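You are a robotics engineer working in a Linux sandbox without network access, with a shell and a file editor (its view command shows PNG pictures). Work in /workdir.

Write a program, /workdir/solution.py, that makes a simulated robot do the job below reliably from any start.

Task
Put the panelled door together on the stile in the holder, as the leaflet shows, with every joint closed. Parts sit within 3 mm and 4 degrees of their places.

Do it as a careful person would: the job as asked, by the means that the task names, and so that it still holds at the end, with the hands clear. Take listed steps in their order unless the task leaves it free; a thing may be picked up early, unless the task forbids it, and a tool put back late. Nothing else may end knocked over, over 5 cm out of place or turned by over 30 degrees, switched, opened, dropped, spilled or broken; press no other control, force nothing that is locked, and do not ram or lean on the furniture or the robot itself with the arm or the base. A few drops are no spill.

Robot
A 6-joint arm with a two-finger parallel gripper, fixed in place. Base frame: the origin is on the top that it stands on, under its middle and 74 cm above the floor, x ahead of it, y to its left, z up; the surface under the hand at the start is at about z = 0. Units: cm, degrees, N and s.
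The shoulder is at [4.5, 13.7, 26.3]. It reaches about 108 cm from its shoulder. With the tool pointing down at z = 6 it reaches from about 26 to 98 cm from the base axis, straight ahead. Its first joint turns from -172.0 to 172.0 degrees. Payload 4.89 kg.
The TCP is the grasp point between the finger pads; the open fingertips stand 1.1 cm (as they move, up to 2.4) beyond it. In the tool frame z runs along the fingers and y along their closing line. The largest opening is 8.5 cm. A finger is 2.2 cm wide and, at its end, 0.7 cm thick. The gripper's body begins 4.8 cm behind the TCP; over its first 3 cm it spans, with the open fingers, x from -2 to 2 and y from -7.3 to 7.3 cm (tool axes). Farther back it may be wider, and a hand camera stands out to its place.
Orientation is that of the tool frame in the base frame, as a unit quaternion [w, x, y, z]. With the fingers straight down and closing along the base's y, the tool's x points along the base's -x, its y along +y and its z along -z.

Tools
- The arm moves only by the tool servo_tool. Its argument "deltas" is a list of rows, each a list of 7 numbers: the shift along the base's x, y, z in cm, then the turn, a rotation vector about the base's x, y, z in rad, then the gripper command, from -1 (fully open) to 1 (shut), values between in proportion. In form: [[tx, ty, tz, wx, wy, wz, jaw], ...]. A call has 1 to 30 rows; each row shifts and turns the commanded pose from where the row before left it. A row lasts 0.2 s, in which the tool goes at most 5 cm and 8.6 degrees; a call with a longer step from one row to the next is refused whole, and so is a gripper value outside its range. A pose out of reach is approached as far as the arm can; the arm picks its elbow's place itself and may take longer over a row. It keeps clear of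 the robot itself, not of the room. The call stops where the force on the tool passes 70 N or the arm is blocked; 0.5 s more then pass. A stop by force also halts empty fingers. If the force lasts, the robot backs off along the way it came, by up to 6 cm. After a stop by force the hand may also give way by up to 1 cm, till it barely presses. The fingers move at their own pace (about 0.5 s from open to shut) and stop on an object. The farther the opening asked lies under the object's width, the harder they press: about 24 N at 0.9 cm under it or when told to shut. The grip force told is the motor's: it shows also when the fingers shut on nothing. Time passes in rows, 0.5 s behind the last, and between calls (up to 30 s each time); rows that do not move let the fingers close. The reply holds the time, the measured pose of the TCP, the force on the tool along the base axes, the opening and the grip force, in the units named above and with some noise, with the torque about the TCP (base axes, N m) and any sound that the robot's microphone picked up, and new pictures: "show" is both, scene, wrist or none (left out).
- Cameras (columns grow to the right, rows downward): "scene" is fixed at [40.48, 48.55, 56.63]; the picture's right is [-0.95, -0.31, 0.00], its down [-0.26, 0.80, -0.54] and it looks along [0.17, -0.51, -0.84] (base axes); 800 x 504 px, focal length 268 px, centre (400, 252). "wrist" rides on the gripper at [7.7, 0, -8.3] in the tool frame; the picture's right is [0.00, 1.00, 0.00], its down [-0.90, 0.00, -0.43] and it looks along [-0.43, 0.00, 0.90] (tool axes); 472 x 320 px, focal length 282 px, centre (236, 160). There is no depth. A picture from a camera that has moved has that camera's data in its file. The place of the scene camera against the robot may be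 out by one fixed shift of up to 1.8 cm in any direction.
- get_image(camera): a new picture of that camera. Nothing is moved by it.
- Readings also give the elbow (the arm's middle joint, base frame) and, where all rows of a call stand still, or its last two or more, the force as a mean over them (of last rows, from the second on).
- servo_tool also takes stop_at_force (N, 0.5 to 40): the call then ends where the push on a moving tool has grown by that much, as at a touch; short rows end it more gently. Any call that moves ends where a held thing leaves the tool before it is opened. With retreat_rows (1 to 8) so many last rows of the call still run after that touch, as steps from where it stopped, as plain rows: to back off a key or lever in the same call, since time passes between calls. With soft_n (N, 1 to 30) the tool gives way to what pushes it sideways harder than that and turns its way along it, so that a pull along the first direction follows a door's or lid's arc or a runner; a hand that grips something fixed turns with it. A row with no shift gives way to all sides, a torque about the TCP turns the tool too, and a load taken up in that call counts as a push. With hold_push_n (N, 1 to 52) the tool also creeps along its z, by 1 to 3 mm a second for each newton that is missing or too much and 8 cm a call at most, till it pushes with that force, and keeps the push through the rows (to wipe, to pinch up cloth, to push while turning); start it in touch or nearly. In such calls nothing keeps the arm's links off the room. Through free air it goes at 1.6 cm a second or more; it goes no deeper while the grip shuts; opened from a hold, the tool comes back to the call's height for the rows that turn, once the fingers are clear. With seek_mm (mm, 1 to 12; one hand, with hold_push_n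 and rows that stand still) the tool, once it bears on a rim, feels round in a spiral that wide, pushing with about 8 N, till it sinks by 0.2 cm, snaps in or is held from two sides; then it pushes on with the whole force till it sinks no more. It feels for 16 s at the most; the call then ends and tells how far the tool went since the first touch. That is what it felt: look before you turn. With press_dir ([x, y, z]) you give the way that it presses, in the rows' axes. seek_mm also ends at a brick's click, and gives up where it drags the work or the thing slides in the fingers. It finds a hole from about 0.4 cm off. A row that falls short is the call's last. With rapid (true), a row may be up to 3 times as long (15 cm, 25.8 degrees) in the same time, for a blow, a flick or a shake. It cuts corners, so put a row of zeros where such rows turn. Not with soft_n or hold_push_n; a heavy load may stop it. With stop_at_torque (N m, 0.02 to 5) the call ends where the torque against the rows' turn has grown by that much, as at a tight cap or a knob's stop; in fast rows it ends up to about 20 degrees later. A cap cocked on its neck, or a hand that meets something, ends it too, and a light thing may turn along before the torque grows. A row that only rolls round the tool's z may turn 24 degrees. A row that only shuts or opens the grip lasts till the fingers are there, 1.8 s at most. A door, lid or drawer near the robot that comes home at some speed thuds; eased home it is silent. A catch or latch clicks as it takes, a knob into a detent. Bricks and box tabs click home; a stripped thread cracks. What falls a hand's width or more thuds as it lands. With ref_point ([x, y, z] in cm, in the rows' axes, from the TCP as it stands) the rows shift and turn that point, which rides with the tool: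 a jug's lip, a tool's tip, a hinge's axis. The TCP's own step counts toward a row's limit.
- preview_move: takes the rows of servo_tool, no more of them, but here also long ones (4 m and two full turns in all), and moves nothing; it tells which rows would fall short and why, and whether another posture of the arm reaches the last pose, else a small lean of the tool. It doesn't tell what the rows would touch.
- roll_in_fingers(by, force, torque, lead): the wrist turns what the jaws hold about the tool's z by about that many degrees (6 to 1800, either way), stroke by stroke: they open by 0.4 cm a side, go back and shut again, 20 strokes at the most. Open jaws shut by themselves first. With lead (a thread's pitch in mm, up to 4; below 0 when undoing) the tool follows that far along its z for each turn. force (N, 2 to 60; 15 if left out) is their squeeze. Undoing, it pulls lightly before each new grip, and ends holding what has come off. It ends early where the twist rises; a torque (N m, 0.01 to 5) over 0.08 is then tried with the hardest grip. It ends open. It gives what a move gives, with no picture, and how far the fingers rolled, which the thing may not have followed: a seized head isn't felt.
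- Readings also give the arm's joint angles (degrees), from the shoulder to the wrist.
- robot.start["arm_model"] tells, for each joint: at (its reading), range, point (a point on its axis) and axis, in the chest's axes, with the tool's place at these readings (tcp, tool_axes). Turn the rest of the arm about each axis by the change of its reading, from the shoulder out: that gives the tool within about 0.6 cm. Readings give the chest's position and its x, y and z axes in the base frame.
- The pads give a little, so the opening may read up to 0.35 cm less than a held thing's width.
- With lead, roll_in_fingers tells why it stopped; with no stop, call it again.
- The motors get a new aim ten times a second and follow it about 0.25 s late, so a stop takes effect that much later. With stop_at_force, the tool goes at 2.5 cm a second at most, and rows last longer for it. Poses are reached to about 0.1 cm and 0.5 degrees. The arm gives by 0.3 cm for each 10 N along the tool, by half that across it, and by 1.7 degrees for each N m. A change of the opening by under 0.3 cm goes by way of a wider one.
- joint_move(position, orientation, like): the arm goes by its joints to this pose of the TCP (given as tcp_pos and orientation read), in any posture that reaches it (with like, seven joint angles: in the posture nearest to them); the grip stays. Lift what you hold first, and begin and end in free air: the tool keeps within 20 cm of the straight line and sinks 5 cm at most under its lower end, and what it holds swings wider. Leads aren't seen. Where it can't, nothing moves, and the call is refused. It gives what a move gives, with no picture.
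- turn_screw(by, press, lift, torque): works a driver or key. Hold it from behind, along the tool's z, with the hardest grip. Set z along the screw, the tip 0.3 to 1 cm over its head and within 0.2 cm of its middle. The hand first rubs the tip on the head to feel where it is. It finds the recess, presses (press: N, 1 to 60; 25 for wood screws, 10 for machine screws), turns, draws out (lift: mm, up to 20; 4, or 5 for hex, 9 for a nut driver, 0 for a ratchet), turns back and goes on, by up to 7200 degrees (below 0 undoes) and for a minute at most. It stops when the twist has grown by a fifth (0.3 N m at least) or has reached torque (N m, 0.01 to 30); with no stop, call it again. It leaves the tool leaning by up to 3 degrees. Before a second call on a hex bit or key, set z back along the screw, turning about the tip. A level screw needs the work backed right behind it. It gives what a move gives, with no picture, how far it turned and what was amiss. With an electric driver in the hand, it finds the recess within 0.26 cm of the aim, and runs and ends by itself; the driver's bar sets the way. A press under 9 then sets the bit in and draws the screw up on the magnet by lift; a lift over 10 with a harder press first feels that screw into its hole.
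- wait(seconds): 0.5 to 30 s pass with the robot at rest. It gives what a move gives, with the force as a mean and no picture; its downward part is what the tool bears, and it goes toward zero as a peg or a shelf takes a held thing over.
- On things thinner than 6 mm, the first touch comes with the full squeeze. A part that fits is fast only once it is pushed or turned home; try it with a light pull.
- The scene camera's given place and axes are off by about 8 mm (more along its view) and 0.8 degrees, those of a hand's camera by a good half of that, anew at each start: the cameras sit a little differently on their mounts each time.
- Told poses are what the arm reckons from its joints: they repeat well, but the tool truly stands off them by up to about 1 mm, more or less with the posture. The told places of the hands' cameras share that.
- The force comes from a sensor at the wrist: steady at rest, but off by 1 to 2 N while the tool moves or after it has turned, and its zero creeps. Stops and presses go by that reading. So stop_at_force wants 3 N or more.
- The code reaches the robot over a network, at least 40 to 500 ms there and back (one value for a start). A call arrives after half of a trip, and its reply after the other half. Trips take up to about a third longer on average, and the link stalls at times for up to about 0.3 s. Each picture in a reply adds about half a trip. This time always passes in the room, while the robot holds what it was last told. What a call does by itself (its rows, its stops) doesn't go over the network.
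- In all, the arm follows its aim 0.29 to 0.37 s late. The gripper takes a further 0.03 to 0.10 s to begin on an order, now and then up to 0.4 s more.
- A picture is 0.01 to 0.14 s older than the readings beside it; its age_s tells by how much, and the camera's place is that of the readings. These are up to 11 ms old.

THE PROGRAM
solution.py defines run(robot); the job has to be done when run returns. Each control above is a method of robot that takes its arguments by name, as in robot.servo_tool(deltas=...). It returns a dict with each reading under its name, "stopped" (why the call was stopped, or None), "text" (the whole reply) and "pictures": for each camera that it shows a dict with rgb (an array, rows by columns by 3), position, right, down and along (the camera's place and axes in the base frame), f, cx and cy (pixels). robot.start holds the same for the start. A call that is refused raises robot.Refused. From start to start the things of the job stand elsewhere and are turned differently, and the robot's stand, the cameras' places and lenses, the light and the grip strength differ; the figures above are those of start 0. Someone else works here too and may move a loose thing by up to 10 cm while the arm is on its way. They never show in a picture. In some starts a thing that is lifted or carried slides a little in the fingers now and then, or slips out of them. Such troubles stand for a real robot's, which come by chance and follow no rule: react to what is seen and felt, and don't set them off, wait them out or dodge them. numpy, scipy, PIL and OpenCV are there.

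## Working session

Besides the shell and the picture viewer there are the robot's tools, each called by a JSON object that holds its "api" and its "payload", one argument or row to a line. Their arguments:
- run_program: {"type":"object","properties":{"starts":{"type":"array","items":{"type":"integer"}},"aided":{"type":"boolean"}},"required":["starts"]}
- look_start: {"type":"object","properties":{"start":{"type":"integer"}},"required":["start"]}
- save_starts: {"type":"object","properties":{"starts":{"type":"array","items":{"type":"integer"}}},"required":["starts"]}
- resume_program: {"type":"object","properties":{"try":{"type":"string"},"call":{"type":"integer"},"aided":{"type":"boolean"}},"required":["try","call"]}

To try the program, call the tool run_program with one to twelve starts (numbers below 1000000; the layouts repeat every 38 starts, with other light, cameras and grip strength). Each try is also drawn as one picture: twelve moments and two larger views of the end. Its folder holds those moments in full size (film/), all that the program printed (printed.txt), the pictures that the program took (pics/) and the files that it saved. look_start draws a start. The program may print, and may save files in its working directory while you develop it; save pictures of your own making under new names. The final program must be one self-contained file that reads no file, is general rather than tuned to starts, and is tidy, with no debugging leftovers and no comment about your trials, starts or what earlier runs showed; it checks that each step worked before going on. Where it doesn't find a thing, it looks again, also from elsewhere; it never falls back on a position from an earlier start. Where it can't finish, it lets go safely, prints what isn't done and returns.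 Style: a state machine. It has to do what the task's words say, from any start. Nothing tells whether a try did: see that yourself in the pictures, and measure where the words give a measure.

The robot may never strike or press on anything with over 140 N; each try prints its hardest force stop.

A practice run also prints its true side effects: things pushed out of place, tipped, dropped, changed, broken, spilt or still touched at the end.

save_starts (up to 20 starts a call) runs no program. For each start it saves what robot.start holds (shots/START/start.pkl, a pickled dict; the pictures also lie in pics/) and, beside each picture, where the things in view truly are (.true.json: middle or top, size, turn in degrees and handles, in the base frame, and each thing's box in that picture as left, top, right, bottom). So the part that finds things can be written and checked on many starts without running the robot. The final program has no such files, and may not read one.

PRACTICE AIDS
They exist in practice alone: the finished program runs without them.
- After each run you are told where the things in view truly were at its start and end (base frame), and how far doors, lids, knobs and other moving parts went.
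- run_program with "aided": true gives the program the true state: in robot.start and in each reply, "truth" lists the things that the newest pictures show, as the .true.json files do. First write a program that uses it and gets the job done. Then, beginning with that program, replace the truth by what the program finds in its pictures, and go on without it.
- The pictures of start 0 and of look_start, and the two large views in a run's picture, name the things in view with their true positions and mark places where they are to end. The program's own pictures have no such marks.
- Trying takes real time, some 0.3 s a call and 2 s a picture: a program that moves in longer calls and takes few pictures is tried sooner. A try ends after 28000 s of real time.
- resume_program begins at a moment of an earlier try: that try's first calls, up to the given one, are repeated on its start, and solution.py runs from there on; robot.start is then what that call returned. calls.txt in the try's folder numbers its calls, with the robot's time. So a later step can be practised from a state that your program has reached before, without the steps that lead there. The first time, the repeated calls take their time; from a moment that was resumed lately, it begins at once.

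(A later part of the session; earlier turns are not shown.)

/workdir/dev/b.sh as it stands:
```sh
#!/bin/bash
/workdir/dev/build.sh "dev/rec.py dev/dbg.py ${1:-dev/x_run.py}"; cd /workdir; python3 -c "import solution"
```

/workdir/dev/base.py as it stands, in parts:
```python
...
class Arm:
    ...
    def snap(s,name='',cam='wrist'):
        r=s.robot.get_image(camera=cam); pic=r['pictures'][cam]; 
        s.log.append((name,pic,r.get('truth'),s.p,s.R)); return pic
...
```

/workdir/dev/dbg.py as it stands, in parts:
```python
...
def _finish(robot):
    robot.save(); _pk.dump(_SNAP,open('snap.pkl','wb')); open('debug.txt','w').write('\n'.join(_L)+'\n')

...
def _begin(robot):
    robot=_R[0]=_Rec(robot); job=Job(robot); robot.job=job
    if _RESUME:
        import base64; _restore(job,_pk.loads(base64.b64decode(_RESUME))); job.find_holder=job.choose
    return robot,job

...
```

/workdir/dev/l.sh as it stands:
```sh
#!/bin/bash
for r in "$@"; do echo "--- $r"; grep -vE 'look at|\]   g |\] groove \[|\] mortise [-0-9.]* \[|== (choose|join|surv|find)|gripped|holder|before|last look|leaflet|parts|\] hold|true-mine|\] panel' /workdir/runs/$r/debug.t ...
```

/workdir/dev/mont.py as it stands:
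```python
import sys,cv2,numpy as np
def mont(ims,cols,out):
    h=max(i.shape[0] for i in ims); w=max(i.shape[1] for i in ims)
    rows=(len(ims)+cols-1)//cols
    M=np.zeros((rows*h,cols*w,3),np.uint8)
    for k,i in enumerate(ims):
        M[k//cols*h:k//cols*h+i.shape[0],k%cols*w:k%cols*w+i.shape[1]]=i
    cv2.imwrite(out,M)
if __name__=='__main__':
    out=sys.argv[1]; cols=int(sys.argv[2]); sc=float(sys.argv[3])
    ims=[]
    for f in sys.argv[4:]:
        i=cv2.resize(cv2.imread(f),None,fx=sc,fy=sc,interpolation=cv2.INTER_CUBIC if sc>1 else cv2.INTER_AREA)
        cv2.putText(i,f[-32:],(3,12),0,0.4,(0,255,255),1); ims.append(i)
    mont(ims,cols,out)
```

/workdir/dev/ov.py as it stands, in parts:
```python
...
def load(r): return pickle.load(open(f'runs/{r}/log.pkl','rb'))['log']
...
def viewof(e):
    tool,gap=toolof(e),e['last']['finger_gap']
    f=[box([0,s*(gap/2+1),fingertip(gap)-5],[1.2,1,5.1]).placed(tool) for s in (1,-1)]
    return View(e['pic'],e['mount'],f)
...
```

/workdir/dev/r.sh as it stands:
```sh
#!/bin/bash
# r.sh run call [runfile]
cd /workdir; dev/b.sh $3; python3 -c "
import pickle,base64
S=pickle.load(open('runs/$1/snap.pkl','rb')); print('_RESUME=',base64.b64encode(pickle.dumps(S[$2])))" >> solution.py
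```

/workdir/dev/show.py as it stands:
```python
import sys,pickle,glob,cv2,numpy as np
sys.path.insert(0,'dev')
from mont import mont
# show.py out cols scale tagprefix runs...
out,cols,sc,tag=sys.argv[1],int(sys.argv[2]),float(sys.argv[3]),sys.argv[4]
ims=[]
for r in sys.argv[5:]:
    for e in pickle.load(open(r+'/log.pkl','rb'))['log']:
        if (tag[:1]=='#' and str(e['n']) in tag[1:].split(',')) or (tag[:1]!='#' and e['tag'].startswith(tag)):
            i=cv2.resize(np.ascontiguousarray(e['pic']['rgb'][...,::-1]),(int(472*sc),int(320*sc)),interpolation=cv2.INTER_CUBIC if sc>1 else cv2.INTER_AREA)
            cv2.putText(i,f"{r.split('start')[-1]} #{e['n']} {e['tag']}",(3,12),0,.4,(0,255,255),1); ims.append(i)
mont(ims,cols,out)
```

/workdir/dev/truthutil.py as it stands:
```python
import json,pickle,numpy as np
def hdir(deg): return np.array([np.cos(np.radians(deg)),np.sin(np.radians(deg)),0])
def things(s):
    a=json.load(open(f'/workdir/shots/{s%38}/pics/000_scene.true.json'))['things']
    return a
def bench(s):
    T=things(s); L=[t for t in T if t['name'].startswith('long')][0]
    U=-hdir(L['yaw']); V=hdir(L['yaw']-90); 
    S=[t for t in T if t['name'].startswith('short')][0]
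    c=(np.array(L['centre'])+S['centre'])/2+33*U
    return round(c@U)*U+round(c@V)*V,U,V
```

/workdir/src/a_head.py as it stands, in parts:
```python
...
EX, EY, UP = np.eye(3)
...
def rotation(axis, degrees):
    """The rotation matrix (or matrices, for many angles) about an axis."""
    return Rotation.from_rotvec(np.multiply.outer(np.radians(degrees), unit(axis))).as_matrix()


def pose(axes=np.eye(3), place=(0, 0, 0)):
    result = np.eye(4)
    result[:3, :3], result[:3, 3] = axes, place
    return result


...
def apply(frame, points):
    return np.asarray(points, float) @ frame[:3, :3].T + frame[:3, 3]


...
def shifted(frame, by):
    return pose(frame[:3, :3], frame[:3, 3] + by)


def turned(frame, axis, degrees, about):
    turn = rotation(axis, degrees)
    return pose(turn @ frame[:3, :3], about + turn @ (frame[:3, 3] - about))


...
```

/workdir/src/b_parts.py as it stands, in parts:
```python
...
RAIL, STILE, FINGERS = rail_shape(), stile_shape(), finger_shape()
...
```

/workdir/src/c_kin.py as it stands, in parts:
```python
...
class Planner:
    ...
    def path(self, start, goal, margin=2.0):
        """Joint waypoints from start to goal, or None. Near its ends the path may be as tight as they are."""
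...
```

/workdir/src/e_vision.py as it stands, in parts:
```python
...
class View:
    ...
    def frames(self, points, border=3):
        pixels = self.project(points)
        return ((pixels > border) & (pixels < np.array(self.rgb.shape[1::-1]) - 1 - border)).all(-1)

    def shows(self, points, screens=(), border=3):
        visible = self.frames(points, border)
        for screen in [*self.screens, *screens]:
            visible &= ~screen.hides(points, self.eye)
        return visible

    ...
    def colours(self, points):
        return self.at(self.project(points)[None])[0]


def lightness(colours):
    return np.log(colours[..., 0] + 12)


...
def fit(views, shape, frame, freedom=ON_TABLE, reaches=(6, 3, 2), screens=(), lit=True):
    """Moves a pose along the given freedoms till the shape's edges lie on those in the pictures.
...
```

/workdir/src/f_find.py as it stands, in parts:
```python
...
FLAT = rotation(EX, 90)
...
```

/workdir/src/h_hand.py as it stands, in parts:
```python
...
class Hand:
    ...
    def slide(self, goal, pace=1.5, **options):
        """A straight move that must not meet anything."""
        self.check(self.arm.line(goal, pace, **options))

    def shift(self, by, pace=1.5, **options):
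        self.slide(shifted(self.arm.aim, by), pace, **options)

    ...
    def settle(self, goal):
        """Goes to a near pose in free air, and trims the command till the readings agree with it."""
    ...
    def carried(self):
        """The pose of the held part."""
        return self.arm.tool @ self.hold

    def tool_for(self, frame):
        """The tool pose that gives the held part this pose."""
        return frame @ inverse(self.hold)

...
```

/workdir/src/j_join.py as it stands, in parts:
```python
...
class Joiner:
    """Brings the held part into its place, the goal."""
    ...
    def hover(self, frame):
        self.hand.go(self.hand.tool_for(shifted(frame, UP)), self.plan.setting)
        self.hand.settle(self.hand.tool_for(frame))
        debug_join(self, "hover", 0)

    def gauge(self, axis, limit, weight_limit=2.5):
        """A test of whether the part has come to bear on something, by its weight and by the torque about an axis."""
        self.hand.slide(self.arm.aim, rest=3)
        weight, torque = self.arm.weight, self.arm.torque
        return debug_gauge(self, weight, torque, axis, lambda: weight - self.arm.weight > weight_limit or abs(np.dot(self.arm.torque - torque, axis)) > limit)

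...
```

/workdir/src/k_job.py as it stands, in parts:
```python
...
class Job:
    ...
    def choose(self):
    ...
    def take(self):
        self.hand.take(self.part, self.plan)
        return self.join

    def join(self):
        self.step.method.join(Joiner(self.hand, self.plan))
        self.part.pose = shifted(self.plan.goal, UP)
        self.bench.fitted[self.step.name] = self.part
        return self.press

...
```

```bash
cd /workdir && dev/l.sh 028_start1 028_start7 028_start9 028_start11 | grep -vE 'hover|rub |calibrated|== press' | cut -c1-110
```

```text
--- 028_start1
[24] TROUBLE no plan for the first stile
[24] == recover first stile
[35] TROUBLE no plan for the first stile
[35] == recover first stile
[46] TROUBLE no plan for the first stile
[46] == recover first stile
[57] == take first stile 0.21 1.0 1.0 [0,0,-1.0]
[91] crept 0 off [-1.79,0.61,3.2] [0.02,4.67,-0.03] true [-1.74,0.55,3.35] 5
[94] wiped 0 off [-1.79,0.06,1.91] [0.08,4.52,0.22] true [-1.81,0.05,2.05] 4
[95] wall 0 off [0.17,0.1,1.88] [0.02,4.67,0.12] true [0.16,0.05,2.05] 4
[96] level 0 off [0.09,0.08,0.48] [0.22,0.37,0.07] true [0.16,0.05,0.65] 0
[100] seat 1 off [0.07,0.1,0.0] [0.04,-0.67,0.07] true [0.09,0.12,0.15] 0
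[108] press 0 0.07 0.0
[114] press 15 0.08 0.0
[120] press -15 0.05 0.0
[134] == take middle rail 1.28 1.0 1.0 [0,-0.71,-0.71]
[173] seat 0 off [-0.08,0.01,0.07] [-0.32,-0.03,-0.02] true [-0.07,0.09,0.15] 1
[181] press 0 0.06 0.0
[182] == take end rail by the short panel 8.09 1.0 1.0 [0,0.87,-0.5]
[216] seat 0 off [0.02,0.32,0.35] [0.07,0.22,0.18] true [0.06,0.26,0.15] 180
[224] press 0 0.04 0.0
[225] == take end rail by the long panel 1.32 1.0 1.0 [0,0.71,-0.71]
[259] seat 0 off [0.04,0.24,0.05] [-0.1,0.03,-0.41] true [0.1,0.12,0.15] 0
[267] press 0 0.03 0.0
[273] == take long panel 1.23 1.0 1.0 [0,0,-1.0]
[309] felt in 0 off [-0.04,0.06,14.23] [-0.12,0.36,0.42] true [-0.09,0.07,14.4] 0
[413] TROUBLE the long panel does not find its way in
--- 028_start7
[24] == take first stile 0.71 1.0 1.0 [0,0,-1.0]
[62] crept 0 off [-1.77,0.64,3.0] [0.41,4.36,0.09] true [-1.77,0.6,3.13] 4
[65] wiped 0 off [-1.78,0.01,1.72] [0.41,4.03,0.01] true [-1.87,0,1.83] 4
[66] wall 0 off [0.29,-0.02,1.74] [0.33,4.44,0.25] true [0.23,0,1.93] 4
[67] level 0 off [0.19,0.01,0.33] [0.32,-0.1,0.17] true [0.13,0,0.53] 1
[71] seat 1 off [0.22,0.01,-0.01] [0.24,-0.18,0.25] true [0.13,0,0.13] 0
[79] press 0 0.1 0.0
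[85] press 15 0.11 0.0
[91] press -15 0.09 0.0
[105] == take middle rail 1.25 1.0 1.0 [0,0.71,-0.71]
[138] seat 0 off [0.16,0.24,0.33] [-0.26,0.38,-0.02] true [0.13,0.14,0.13] 0
[146] press 0 0.11 0.0
[147] == take end rail by the short panel 4.92 1.0 1.0 [0,0.71,-0.71]
[181] seat 1 off [0.17,0.3,0.07] [0.06,0.27,-0.06] true [0.13,0.21,0.13] 180
[189] press 0 0.09 0.0
[190] == take end rail by the long panel 1.14 1.0 1.0 [0,0.71,-0.71]
[199] TROUBLE the fingers did not close on the rail
[199] == recover end rail by the long panel
[210] TROUBLE no plan for the end rail by the long panel
[210] == recover end rail by the long panel
[218] TROUBLE no plan for the end rail by the long panel
[218] == recover end rail by the long panel
[226] TROUBLE no plan for the end rail by the long panel
--- 028_start9
[24] == take first stile 0.48 1.0 1.0 [0,0,-1.0]
[59] crept 0 off [-1.83,0.62,3.1] [-0.09,4.57,-0.01] true [-1.74,0.61,3.08] 4
[62] wiped 0 off [-1.8,-0.11,1.94] [-0.54,4.39,0.14] true [-1.73,-0.1,1.88] 4
[63] wall 0 off [0.13,-0.06,1.89] [-0.31,4.66,0.25] true [0.25,-0.08,1.88] 4
[64] level 0 off [0.03,-0.12,0.5] [-0.21,0.04,0.31] true [0.11,-0.08,0.48] 0
[68] seat 1 off [0.02,-0.11,0.0] [-0.04,-0.15,0.46] true [0.11,-0.08,-0.02] 0
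[76] press 0 -0.07 0.0
[82] press 15 -0.04 0.0
[88] press -15 -0.07 0.0
[102] == take middle rail 1.44 1.0 1.0 [0,0.71,-0.71]
[142] seat 2 off [0.02,0.01,-4.51] [-0.19,-0.01,-0.15] true [-0.02,0.11,-0.02] 1
[150] press 0 -0.07 0.0
[151] == take end rail by the short panel 4.23 1.0 1.0 [0,-0.8,-0.6]
[189] seat 1 off [0,-0.22,-2.54] [-0.21,-0.07,0.08] true [0.1,-0.28,-0.02] 1
[198] press 0 -0.06 0.0
[199] == take end rail by the long panel 1.02 1.0 1.0 [0,0.71,-0.71]
[240] seat 2 off [-0.01,0.1,-4.63] [0.17,0.41,-0.16] true [0,0.2,-0.02] 0
[248] press 0 -0.07 0.0
[258] == take long panel 1.16 1.0 1.0 [0,0,-1.0]
[295] felt in 0 off [0,-0.04,14.36] [0.04,0.12,0.15] true [0.03,-0.03,14.33] 0
[366] felt in 26 off [0.06,0.16,11.83] [0.26,0.04,-0.98] true [-0.19,0.18,11.93] 7
[384] seat 8 off [0.09,0.07,1.7] [0.09,0.23,-1.08] true [-0.4,0.11,2.03] 15
[392] press 0 2.34 0.0
[426] seat 3 off [0.15,-0.01,1.83] [0.04,-0.49,0.05] true [-0.11,-0.03,1.73] 13
[434] press 0 2.12 0.0
[466] seat 2 off [-0.2,-0.02,0.06] [-0.02,0.27,0.0] true [0.31,-0.02,0.03] 0
[474] press 0 -0.0 0.0
[480] == take short panel 2.82 1.0 1.0 [-0.26,0,-0.97]
[516] felt in 0 off [-0.03,-0.02,14.3] [-0.34,0.04,0.08] true [-0.03,-0.02,14.33] 0
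[619] TROUBLE the short panel does not find its way in
--- 028_start11
[21] TROUBLE no plan for the first stile
[21] == recover first stile
[29] TROUBLE no plan for the first stile
[29] == recover first stile
[37] TROUBLE no plan for the first stile
[37] == recover first stile
[45] TROUBLE no plan for the first stile
```

```bash
cd /workdir && grep -E 'mortise|look at' runs/028_start1/debug.txt | head -12 | cut -c1-90; echo; grep -E 'mortise|look at|parts' runs/028_start11/debug.txt | head -6| cut -c1-190; echo; grep -E '^\[(32[0-9]|33[0-9]|34[0-9]|35[0-5])\]' runs/028_start1/debug.txt; echo;  grep -E '^\[(30[4-9]|31[0-9]|32[0-9]|33[0-5])\]' runs/028_start9/debug.txt; sed -n 300p runs/028_start9/trace.txt
```

```text
[22] look at stile 1.0 [-0.03,-0.02,0,0,0,0.01]
[22] mortise 0.58 [-0.66,-0.75,0.0] 0.83
[24] look at stile 1.0 [-0.01,0,0,0,0,0.01]
[35] look at stile 1.0 [0,0.01,0,0,0,-0.01]
[46] look at stile 1.0 [0.01,-0.01,0,0,0,0.02]
[57] look at stile 1.0 [0.05,0.03,0,0,0,0.04]
[124] look at stile 0.71 [0.06,0.02,0,0,0,0.01]
[126] look at rail 0.95 [0.05,0.11,0,0,0,0.13]
[128] look at rail 0.83 [-0.06,0.04,0,0,0,0.07]
[130] look at rail 0.97 [0.1,0.08,0,0,0,0.21]
[132] look at rail 0.95 [0.11,-0.13,0,0,0,0.01]
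[134] look at rail 0.94 [0.12,-0.07,0,0,0,0.03]

[16] parts ('rail', [26.0, 90.8, 0.9]) ('rail', [20.2, 73.4, 0.9]) ('rail', [20.6, 82.2, 0.9])
[29] parts ('long panel', [29.7, 14.0, 8.5]) ('short panel', [20.6, 14.1, 8.5]) ('rail', [26.0, 90.8, 0.9]) ('rail', [20.2, 73.4, 0.9]) ('rail', [20.6, 82.2, 0.9])
[37] parts ('long panel', [29.7, 14.0, 8.5]) ('short panel', [20.6, 14.1, 8.5]) ('rail', [26.0, 90.8, 0.9]) ('rail', [20.2, 73.4, 0.9]) ('rail', [20.6, 82.2, 0.9])
[45] parts ('long panel', [29.7, 14.0, 8.5]) ('short panel', [20.6, 14.1, 8.5]) ('rail', [26.0, 90.8, 0.9]) ('rail', [20.2, 73.4, 0.9]) ('rail', [20.6, 82.2, 0.9])

[320]   g 0 -0.5 1 [-1, 1, 1] [-0.03,0,12.94] [-0.12,0.36,0.42]
[321]   g 0 -0.5 -1 [-1, -1, 1] [-0.04,0.02,12.83] [-0.12,0.36,0.42]
[322]   g 0 -0.1 0 [1, 0, 1] [-0.07,0.01,12.73] [-0.12,0.36,0.42]
[323]   g 1 3.7 -5 [-1, -5, 1] [-0.06,0.01,12.69] [-0.04,0.57,0.42]
[325]   g 0 1.6 2 [1, 2, 0] [-0.05,0.11,12.71] [-0.14,0.62,0.42]
[326]   g 1 3.7 11 [0, 11, 0] [-0.04,0.11,12.67] [-0.1,0.72,0.42]
[328]   g 1 4.6 11 [1, 11, 1] [-0.02,-0.09,12.67] [-0.2,0.77,0.42]
[330]   g 1 4.8 3 [1, 3, -1] [-0.07,-0.03,12.68] [-0.25,0.66,0.94]
[332]   g 1 8.1 5 [3, 5, 1] [-0.02,-0.07,12.78] [-0.19,-0.11,-0.09]
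[334]   g 1 7.4 2 [-16, 2, -4] [0,0.22,12.73] [-0.03,-0.3,0.27]
[336]   g 1 8.3 9 [8, 9, 2] [-0.11,-0.32,12.76] [0.19,0.23,0.42]
[338]   g 1 8.9 7 [-13, 7, -5] [-0.08,0.08,12.78] [0,0.06,0.79]
[340]   g 1 6.7 2 [-13, 2, -4] [-0.06,0.02,12.67] [-0.11,-0.51,-0.34]
[342]   g 1 5.2 19 [3, 19, -1] [-0.05,-0.17,12.68] [0.05,0.78,0.79]
[344]   g 1 7.2 -1 [5, -1, -1] [-0.06,-0.16,12.66] [-0.05,0.83,-0.19]
[346]   g 1 5.0 12 [6, 12, -2] [-0.05,0.23,12.64] [0.05,0.78,0.79]
[348]   g 1 5.6 19 [5, 19, -1] [0.02,0.21,12.61] [0.11,0.63,-0.34]
[350]   g 1 5.4 2 [6, 2, 0] [-0.05,-0.31,12.64] [0.11,0.63,0.79]
[352]   g 1 6.7 10 [-5, 10, 4] [-0.01,-0.28,12.63] [-0.02,0.32,-0.19]
[354]   g 1 4.8 1 [3, 1, -1] [-0.01,0.34,12.63] [0.13,0.38,0.17]

[304]   g 0 0.2 -1 [-1, -1, -1] [-0.01,-0.06,13.23] [-0.06,0.17,0.15]
[305]   g 0 0.1 -1 [0, -1, 0] [-0.01,-0.05,13.1] [0.04,0.12,0.15]
[306]   g 0 0.4 -2 [0, -2, 0] [-0.01,-0.07,13.03] [-0.06,0.17,0.15]
[307]   g 0 0.3 -1 [-1, -1, -1] [-0.01,-0.02,12.86] [0.04,0.12,0.15]
[308]   g 0 0.7 0 [-1, 0, 0] [-0.01,-0.06,12.79] [-0.06,0.17,0.15]
[309]   g 1 4.7 4 [0, 4, -1] [-0.01,-0.07,12.79] [-0.06,0.17,0.15]
[311]   g 1 3.9 -5 [-1, -5, -1] [0,0.09,12.72] [-0.13,0.32,0.15]
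[313]   g 1 4.5 7 [-3, 7, 0] [0.07,-0.15,12.8] [-0.04,-0.09,0.15]
[315]   g 1 4.4 -1 [0, -1, -6] [-0.01,-0.09,12.8] [-0.11,0.06,0.62]
[317]   g 1 4.8 3 [0, 3, -1] [0.01,-0.1,12.82] [-0.11,0.06,-0.36]
[319]   g 1 4.0 -6 [1, -6, 0] [0.04,0.23,12.75] [-0.02,0.27,-0.36]
[321]   g 1 6.0 7 [1, 7, -1] [0.06,-0.3,12.81] [-0.09,-0.19,-0.36]
[323]   g 1 4.0 -5 [-1, -5, 0] [0.01,0.06,12.71] [-0.02,0.27,0.66]
[325]   g 1 4.4 -5 [0, -5, -1] [0.03,0.09,12.68] [-0.02,0.27,-0.36]
[327]   g 1 4.6 5 [2, 5, 1] [0.04,-0.23,12.81] [-0.09,-0.19,0.26]
[329]   g 1 6.2 9 [4, 9, -1] [0.01,-0.2,12.8] [-0.04,-0.09,-0.93]
[331]   g 1 6.0 4 [9, 4, 0] [0.07,0.22,12.79] [0,0.02,0.62]
[333]   g 1 3.4 -4 [1, -4, -2] [0.05,0.21,12.62] [-0.02,0.27,-0.47]
[335]   g 0 1.8 -6 [-1, -6, 1] [0.03,-0.26,12.6] [0.04,0.12,0.66]
300 t=668.2 servo 4 [] p=[58.69,16.17,29.01] F=[-0.4,0.4,-2.1] M=[-0.05,-0.07,0.01] g=1.4/22.8  true-mine(tool)=[0.03,-0.02,0.04] y-135.0 t0 z[18.1,31.6]
```

```bash
cd /workdir && grep "== choose" runs/028_start9/debug.txt runs/028_start1/debug.txt | tail -14; cat dev/x_run.py > dev/x_win.py; cat >> dev/x_win.py <<'EOF'
def run(robot):
    robot,job=_begin(robot); h=job.hand; a=h.arm; b=job.bench
    try:
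        job.choose(); job.take(); j=Joiner(h,job.plan); U,V=b.holder[:3,:2].T
        rails=lambda:[round(float((np.array(t['centre'])-j.goal[:3,3])@V),2) for t in robot.truth if 'rail' in t['name']]
        for sg in (1,-1):
            j.hover(shifted(j.goal,16*UP))
            h.settle(h.tool_for(turned(shifted(j.goal,13.6*UP),V,2.5*sg,j.goal[:3,3]+6.85*UP)))
            g=j.gauge(V,12); s=a.aim; out=[]
            print(rails())
            for v in np.arange(-0.3,0.4,0.035):
                p=shifted(s,v*V); h.slide(p,rest=2); h.slide(shifted(p,-0.62*UP),pace=0.2,rest=3)
                c=apply(h.carried,[8*sg*np.sign(h.carried[:3,0]@U),0,-6.75])-j.goal[:3,3]
                out.append(f"{c@V:.2f}:{int(g())}"); h.slide(p)
            print(' '.join(out),rails())
            h.slide(s); h.shift(3*UP)
    finally: _finish(robot)
EOF
dev/r.sh 028_start9 249 dev/x_win.py
```

```text
runs/028_start9/debug.txt:[20] == choose 
runs/028_start9/debug.txt:[89] == choose first stile
runs/028_start9/debug.txt:[151] == choose middle rail
runs/028_start9/debug.txt:[199] == choose end rail by the short panel
runs/028_start9/debug.txt:[249] == choose end rail by the long panel
runs/028_start9/debug.txt:[475] == choose long panel
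runs/028_start1/debug.txt:[20] == choose 
runs/028_start1/debug.txt:[33] == choose first stile
runs/028_start1/debug.txt:[44] == choose first stile
runs/028_start1/debug.txt:[55] == choose first stile
runs/028_start1/debug.txt:[121] == choose first stile
runs/028_start1/debug.txt:[182] == choose middle rail
runs/028_start1/debug.txt:[225] == choose end rail by the short panel
runs/028_start1/debug.txt:[268] == choose end rail by the long panel
```

{"api": "resume_program", "payload": {
  "try": "028_start9",
  "call": 249,
  "aided": true
}}

```text
start 9: the program ran to its end; ended at 829 s after 160 calls; force stops 0; side effects: door panel long is still touched; picture: runs/029_start9/film.png
truly, at the start (base frame, cm): door stile middle [39.5, 15.1, 1.0], turned -116.0 degrees; end rail middle [70.1, 31.5, 1.0], turned -114.0 degrees; end rail middle [77.0, 50.6, 1.0], turned -113.0 degrees; twin-grooved rail middle [78.8, 35.4, 1.0], turned -137.0 degrees; long walnut panel middle [34.3, -14.5, 8.6], turned -135.0 degrees; short walnut panel middle [27.9, -8.1, 8.6], turned -135.0 degrees; door stile middle [49.7, -7.7, 2.0], turned -126.0 degrees
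truly, at the end (base frame, cm): door stile middle [39.5, 15.1, 1.0], turned -116.0 degrees; end rail middle [43.5, 1.0, 11.2], turned 45.0 degrees; end rail middle [51.9, 9.5, 11.2], turned -135.0 degrees; twin-grooved rail middle [65.4, 23.0, 11.2], turned -135.0 degrees; long walnut panel middle [58.5, 15.9, 27.6], turned -136.0 degrees; short walnut panel middle [27.9, -8.1, 8.6], turned -135.0 degrees; door stile middle [54.4, 12.0, 3.2], turned -135.0 degrees; leaflet middle [90.7, 15.3, 13.3], turned -126.0 degrees
[-0.23, -0.04, 0.13]
-0.26:1 -0.16:0 -0.15:0 -0.16:1 -0.15:0 -0.13:0 -0.07:0 -0.07:1 -0.07:0 -0.08:0 0.06:0 0.10:0 0.09:0 0.07:0 0.11:0 0.21:0 0.21:0 0.21:0 0.22:0 0.30:0 [-0.23, -0.11, 0.13]
[-0.23, -0.11, 0.13]
-0.25:1 -0.25:0 -0.21:0 -0.13:0 -0.14:0 -0.13:1 -0.06:0 -0.02:1 -0.02:1 -0.09:0 -0.01:1 -0.03:1 0.03:1 0.04:1 0.06:0 0.10:1 0.14:1 0.21:1 0.15:1 0.28:1 [-0.23, -0.04, 0.13]
```

```bash
cd /workdir && grep ' g [01] ' runs/029_start9/debug.txt | awk '{printf "%s/%s ", $4,$5}'; echo; grep -E '^\[(35[5-9]|36[0-6])\]' runs/028_start9/debug.txt | awk '{printf "%s/%s ", $4,$5}'; echo; grep -E 'groove|look at rail' runs/028_start9/debug.txt | head -12
```

```text
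3.8/2 1.6/1 1.7/-2 3.2/2 2.1/1 1.8/0 2.4/-1 3.1/0 1.8/-1 2.4/-2 -0.1/1 -0.1/3 0.2/0 -0.4/2 0.3/0 -0.1/2 -0.2/0 0.4/1 -0.1/1 2.4/4 4.0/-7 2.0/-3 1.3/-2 2.3/-3 2.2/-4 2.9/-1 2.0/-3 2.8/1 3.2/-1 2.1/-3 3.8/-2 2.6/-1 3.9/-2 3.6/0 2.5/-3 3.7/0 3.9/-2 4.0/-6 4.2/-3 4.0/-8 
3.0/0 3.1/3 0.0/-2 3.8/-5 3.3/-2 3.6/-1 1.5/-3 26/off 
[94] look at rail 0.71 [-0.15,0.13,0,0,0,1.96]
[94] groove [70,31.46,1.02] [-0.41,-0.91,0.0] 0.28
[96] look at rail 0.95 [0.09,0.09,0,0,0,-0.18]
[96] groove [78.86,35.57,1.02] [-0.74,-0.67,0.0] 0.41
[98] look at rail 1.0 [-0.16,0.17,0,0,0,-0.27]
[98] groove [76.93,50.84,1.02] [-0.4,-0.92,0.0] 0.51
[100] look at rail 0.98 [-0.24,0.11,0,0,0,-2.52]
[100] groove [69.76,31.57,1.02] [0.37,0.93,0.0] -0.13
[102] look at rail 0.69 [-0.07,0.18,0,0,0,0.0]
[102] groove [78.78,35.75,1.02] [0.74,0.67,0.0] -0.39
```

```bash
cd /workdir && cat dev/ov.py; python3 dev/show.py view/a.png 3 0.9 '#94,96,98,100,102' runs/028_start9; dev/r.sh 028_start1 268 dev/x_win.py
```

```text
import sys,pickle,glob
sys.path.insert(0,'dev')
exec(''.join(open(f).read() for f in sorted(glob.glob('src/[a-y]_*.py')))+open('dev/dbg.py').read())
from mont import mont
import truthutil as tu
def load(r): return pickle.load(open(f'runs/{r}/log.pkl','rb'))['log']
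def toolof(e): return pose(Rotation.from_quat(np.roll(e['last']["orientation"],-1)).as_matrix(),e['last']["tcp_pos"])
def viewof(e):
    tool,gap=toolof(e),e['last']['finger_gap']
    f=[box([0,s*(gap/2+1),fingertip(gap)-5],[1.2,1,5.1]).placed(tool) for s in (1,-1)]
    return View(e['pic'],e['mount'],f)
def draw(view,shape,frame,z=4,reach=3,lit=False,size=(140,110),label='',centre=None,marks=True):
    m=Match(view,shape,frame,reach,lit=lit)
    c=view.project(frame[:3,3]) if centre is None else np.array(centre); o=c-np.array(size)/2
    M=np.array([[z,0,-z*o[0]],[0,z,-z*o[1]]],float)
    im=cv2.warpAffine(view.rgb[...,::-1].astype(np.uint8),M,(int(size[0]*z),int(size[1]*z)),flags=cv2.INTER_CUBIC)
    if marks:
      for p,q,f in zip(view.project(apply(frame,m.edges['point'])),m.pixels+m.normals*m.offsets[:,None],m.found):
        cv2.circle(im,tuple(((p-o)*z).round().astype(int).tolist()),1,(0,255,0) if f else (0,0,255),-1)
        if f: cv2.circle(im,tuple(((q-o)*z).round().astype(int).tolist()),1,(255,0,0),-1)
    cv2.putText(im,label,(3,12),0,.45,(0,255,255),1)
    return im
```

View /workdir/view/a.png

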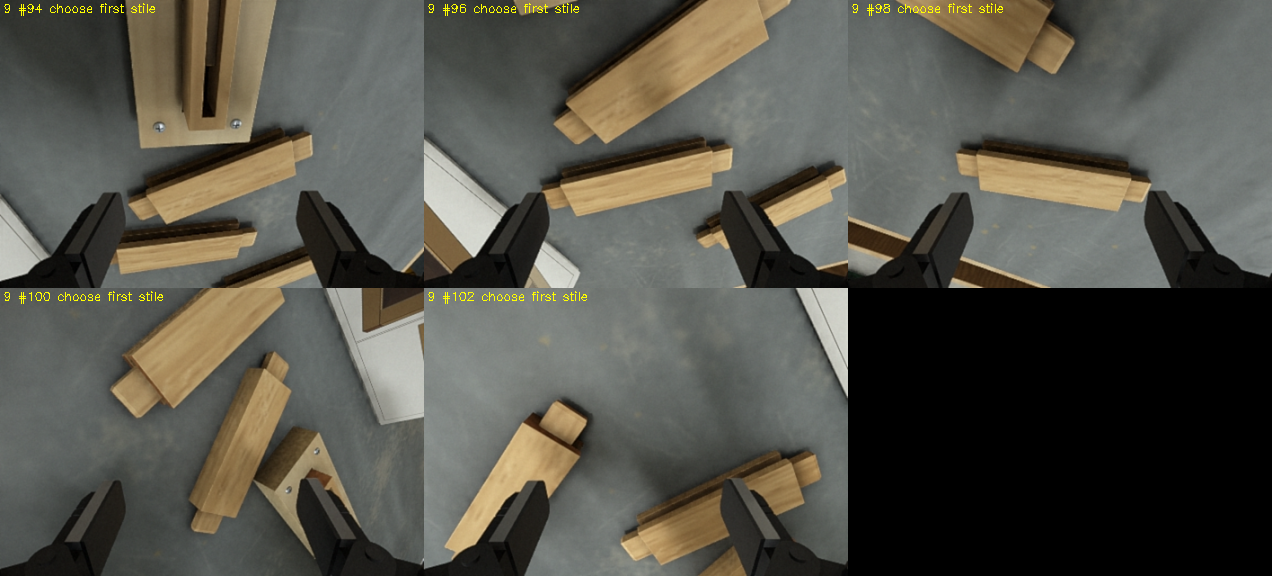

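{"api": "resume_program", "payload": {
  "try": "028_start1",
  "call": 268,
  "aided": true
}}

```text
start 1: the program ran to its end; ended at 886 s after 156 calls; force stops 0; side effects: door panel long is still touched; picture: runs/030_start1/film.png
truly, at the start (base frame, cm): door stile middle [33.1, 7.2, 1.0], turned -121.0 degrees; end rail middle [55.5, 29.7, 1.0], turned -127.0 degrees; end rail middle [79.1, 36.8, 1.0], turned -167.0 degrees; twin-grooved rail middle [73.8, 27.6, 1.0], turned -133.0 degrees; long walnut panel middle [27.2, -21.6, 8.6], turned -135.0 degrees; short walnut panel middle [20.9, -15.2, 8.6], turned -135.0 degrees; door stile middle [48.8, -4.0, 2.0], turned -132.0 degrees; leaflet middle [82.9, 4.5, 13.3], turned -139.0 degrees
truly, at the end (base frame, cm): door stile middle [33.1, 7.2, 1.0], turned -121.0 degrees; end rail middle [36.4, -6.0, 11.2], turned 45.0 degrees; end rail middle [58.4, 16.0, 11.2], turned -135.0 degrees; twin-grooved rail middle [44.9, 2.5, 11.2], turned 45.0 degrees; long walnut panel middle [51.6, 8.9, 27.6], turned -135.0 degrees; short walnut panel middle [20.9, -15.2, 8.6], turned -135.0 degrees; door stile middle [47.4, 5.0, 3.2], turned -135.0 degrees; leaflet middle [82.9, 4.5, 13.3], turned -139.0 degrees
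[0.18, 0.12, 0.16]
-0.17:1 -0.18:1 -0.18:1 -0.13:1 -0.14:1 -0.08:1 -0.01:1 -0.02:1 -0.03:1 0.08:0 0.08:0 0.14:0 0.13:0 0.17:0 0.21:0 0.28:0 0.32:0 0.27:1 0.29:1 0.31:1 [0.18, 0.12, 0.16]
[0.18, 0.12, 0.16]
-0.30:1 -0.29:1 -0.24:1 -0.22:1 -0.22:1 -0.16:1 -0.18:1 -0.15:1 -0.12:1 -0.08:1 -0.08:1 0.01:0 0.02:0 0.11:0 0.11:0 0.12:0 0.17:0 0.17:0 0.18:0 0.28:0 [0.18, 0.12, 0.16]
```

```bash
cd /workdir && cat > dev/t_groove.py <<'EOF'
exec(open('dev/ov.py').read())
import os
seen=set()
for r in sorted(os.listdir('runs')):
    if not os.path.exists(f'runs/{r}/snap.pkl') or int(r[:3])<15: continue
    S=pickle.load(open(f'runs/{r}/snap.pkl','rb'))
    if not S: continue
    b=S[max(S)]['b']
    y=lambda f: None if f is None else round((np.degrees(np.arctan2(f[1,0],f[0,0]))+22.5)%45-22.5,2)
    if y(b['holder']) not in seen: print(r,y(b['holder']),y(b['door']),end=' | '); seen.add(y(b['holder']))
print()
rows=[]
for r in sorted(os.listdir('runs')):
    if not os.path.exists(f'runs/{r}/log.pkl') or int(r[:3])<10: continue
    for e in load(r):
        if e['cam']!='wrist' or not e.get('truth') or 'mount' not in e or not e['tag'].startswith('choose'): continue
        v=viewof(e)
        for t in e['truth']:
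            if 'rail' in t['name'] and abs(t['centre'][2]-1)<0.2 and np.linalg.norm(v.eye-t['centre'])<29:
                f=pose(rotation(UP,t['yaw'])@FLAT,t['centre'])
                if not v.frames(apply(f,[(0,0,6),(0,0,-6)])).all(): continue
                f,sup,_=fit([v],RAIL,f)
                if sup<0.6: continue
                side=np.sign((v.eye-f[:3,3])@f[:3,0]); d=v.eye-apply(f,2*side*EX)
                sl=np.degrees(np.arctan2(abs(d@f[:3,0]),d[2]))
                if sl<24: continue
                line=2*side*EX+np.outer(np.linspace(-4.5,4.5,25),UP); line=line[v.shows(apply(f,line))]
                if len(line)<8: continue
                prof=np.array([np.median(lightness(v.colours(apply(f,line+o*EY)))) for o in (-0.65,-0.3,-0.2,-0.1,0,0.1,0.2,0.3,0.65)])
                rows.append((t['name'][:3],side*np.sign(90-t['tilt']+0.5) if 0 else side,t['tilt'],r,e['n'],round(sl),prof))
pickle.dump(rows,open('/tmp/gr.pkl','wb'))
o=np.array((-0.65,-0.3,-0.2,-0.1,0,0.1,0.2,0.3,0.65))
for k in sorted({r[:3] for r in rows}):
    L=[]
    for r in rows:
        if r[:3]==k:
            p=r[-1]; d=p-np.interp(o,o[[0,-1]],p[[0,-1]]); L.append((round(float(np.ptp(d)),2),round(float(min(p[0],p[-1])-p[2:-2].min()),2)))
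    L.sort(); print(k,len(L),L[:6],L[-4:])
EOF
python3 dev/t_groove.py
```

```text
020_start1 0.04 0.04 | 028_start1 0.11 0.12 | 028_start11 0.1 None | 028_start7 0.15 0.3 | 028_start9 -0.54 -0.48 | 
('end', np.float64(-1.0), 90) 30 [(0.03, -0.08), (0.04, -0.15), (0.04, -0.13), (0.04, -0.09), (0.04, -0.09), (0.05, -0.15)] [(0.08, -0.17), (0.08, -0.17), (0.09, -0.13), (0.12, -0.21)]
('end', np.float64(1.0), 90) 49 [(0.2, -0.06), (0.24, -0.04), (0.49, 0.28), (0.51, 0.32), (0.53, 0.28), (0.53, 0.3)] [(0.84, 0.54), (0.88, 0.51), (0.91, 0.57), (0.95, 0.53)]
('twi', np.float64(-1.0), 90) 20 [(0.58, 0.31), (0.6, 0.38), (0.6, 0.41), (0.6, 0.45), (0.62, 0.44), (0.62, 0.44)] [(0.68, 0.48), (0.71, 0.44), (0.72, 0.51), (0.73, 0.5)]
('twi', np.float64(1.0), 90) 32 [(0.52, 0.21), (0.55, 0.27), (0.57, 0.28), (0.59, 0.27), (0.61, 0.28), (0.63, 0.28)] [(0.98, 0.33), (1.0, 0.34), (1.05, 0.4), (1.14, 0.31)]
```

```bash
cd /workdir && grep -h leaflet runs/028_*/debug.txt | cut -c1-80; python3 dev/show.py view/a.png 3 0.9 '#12,14,16' runs/028_start1 runs/028_start11
```

```text
[16] leaflet [88.19,0.34,-0.15] 0.05
[33] leaflet [88.19,0.34,-0.15] 0.05
[44] leaflet [88.19,0.34,-0.15] 0.05
[55] leaflet [83.02,4.67,-0.15] 0.12
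[16] leaflet [63.54,72.94,-0.07] 0.09
[16] leaflet [65.8,53.06,-0.13] 0.11
[16] leaflet [90.98,15.48,0.02] 0.27
```

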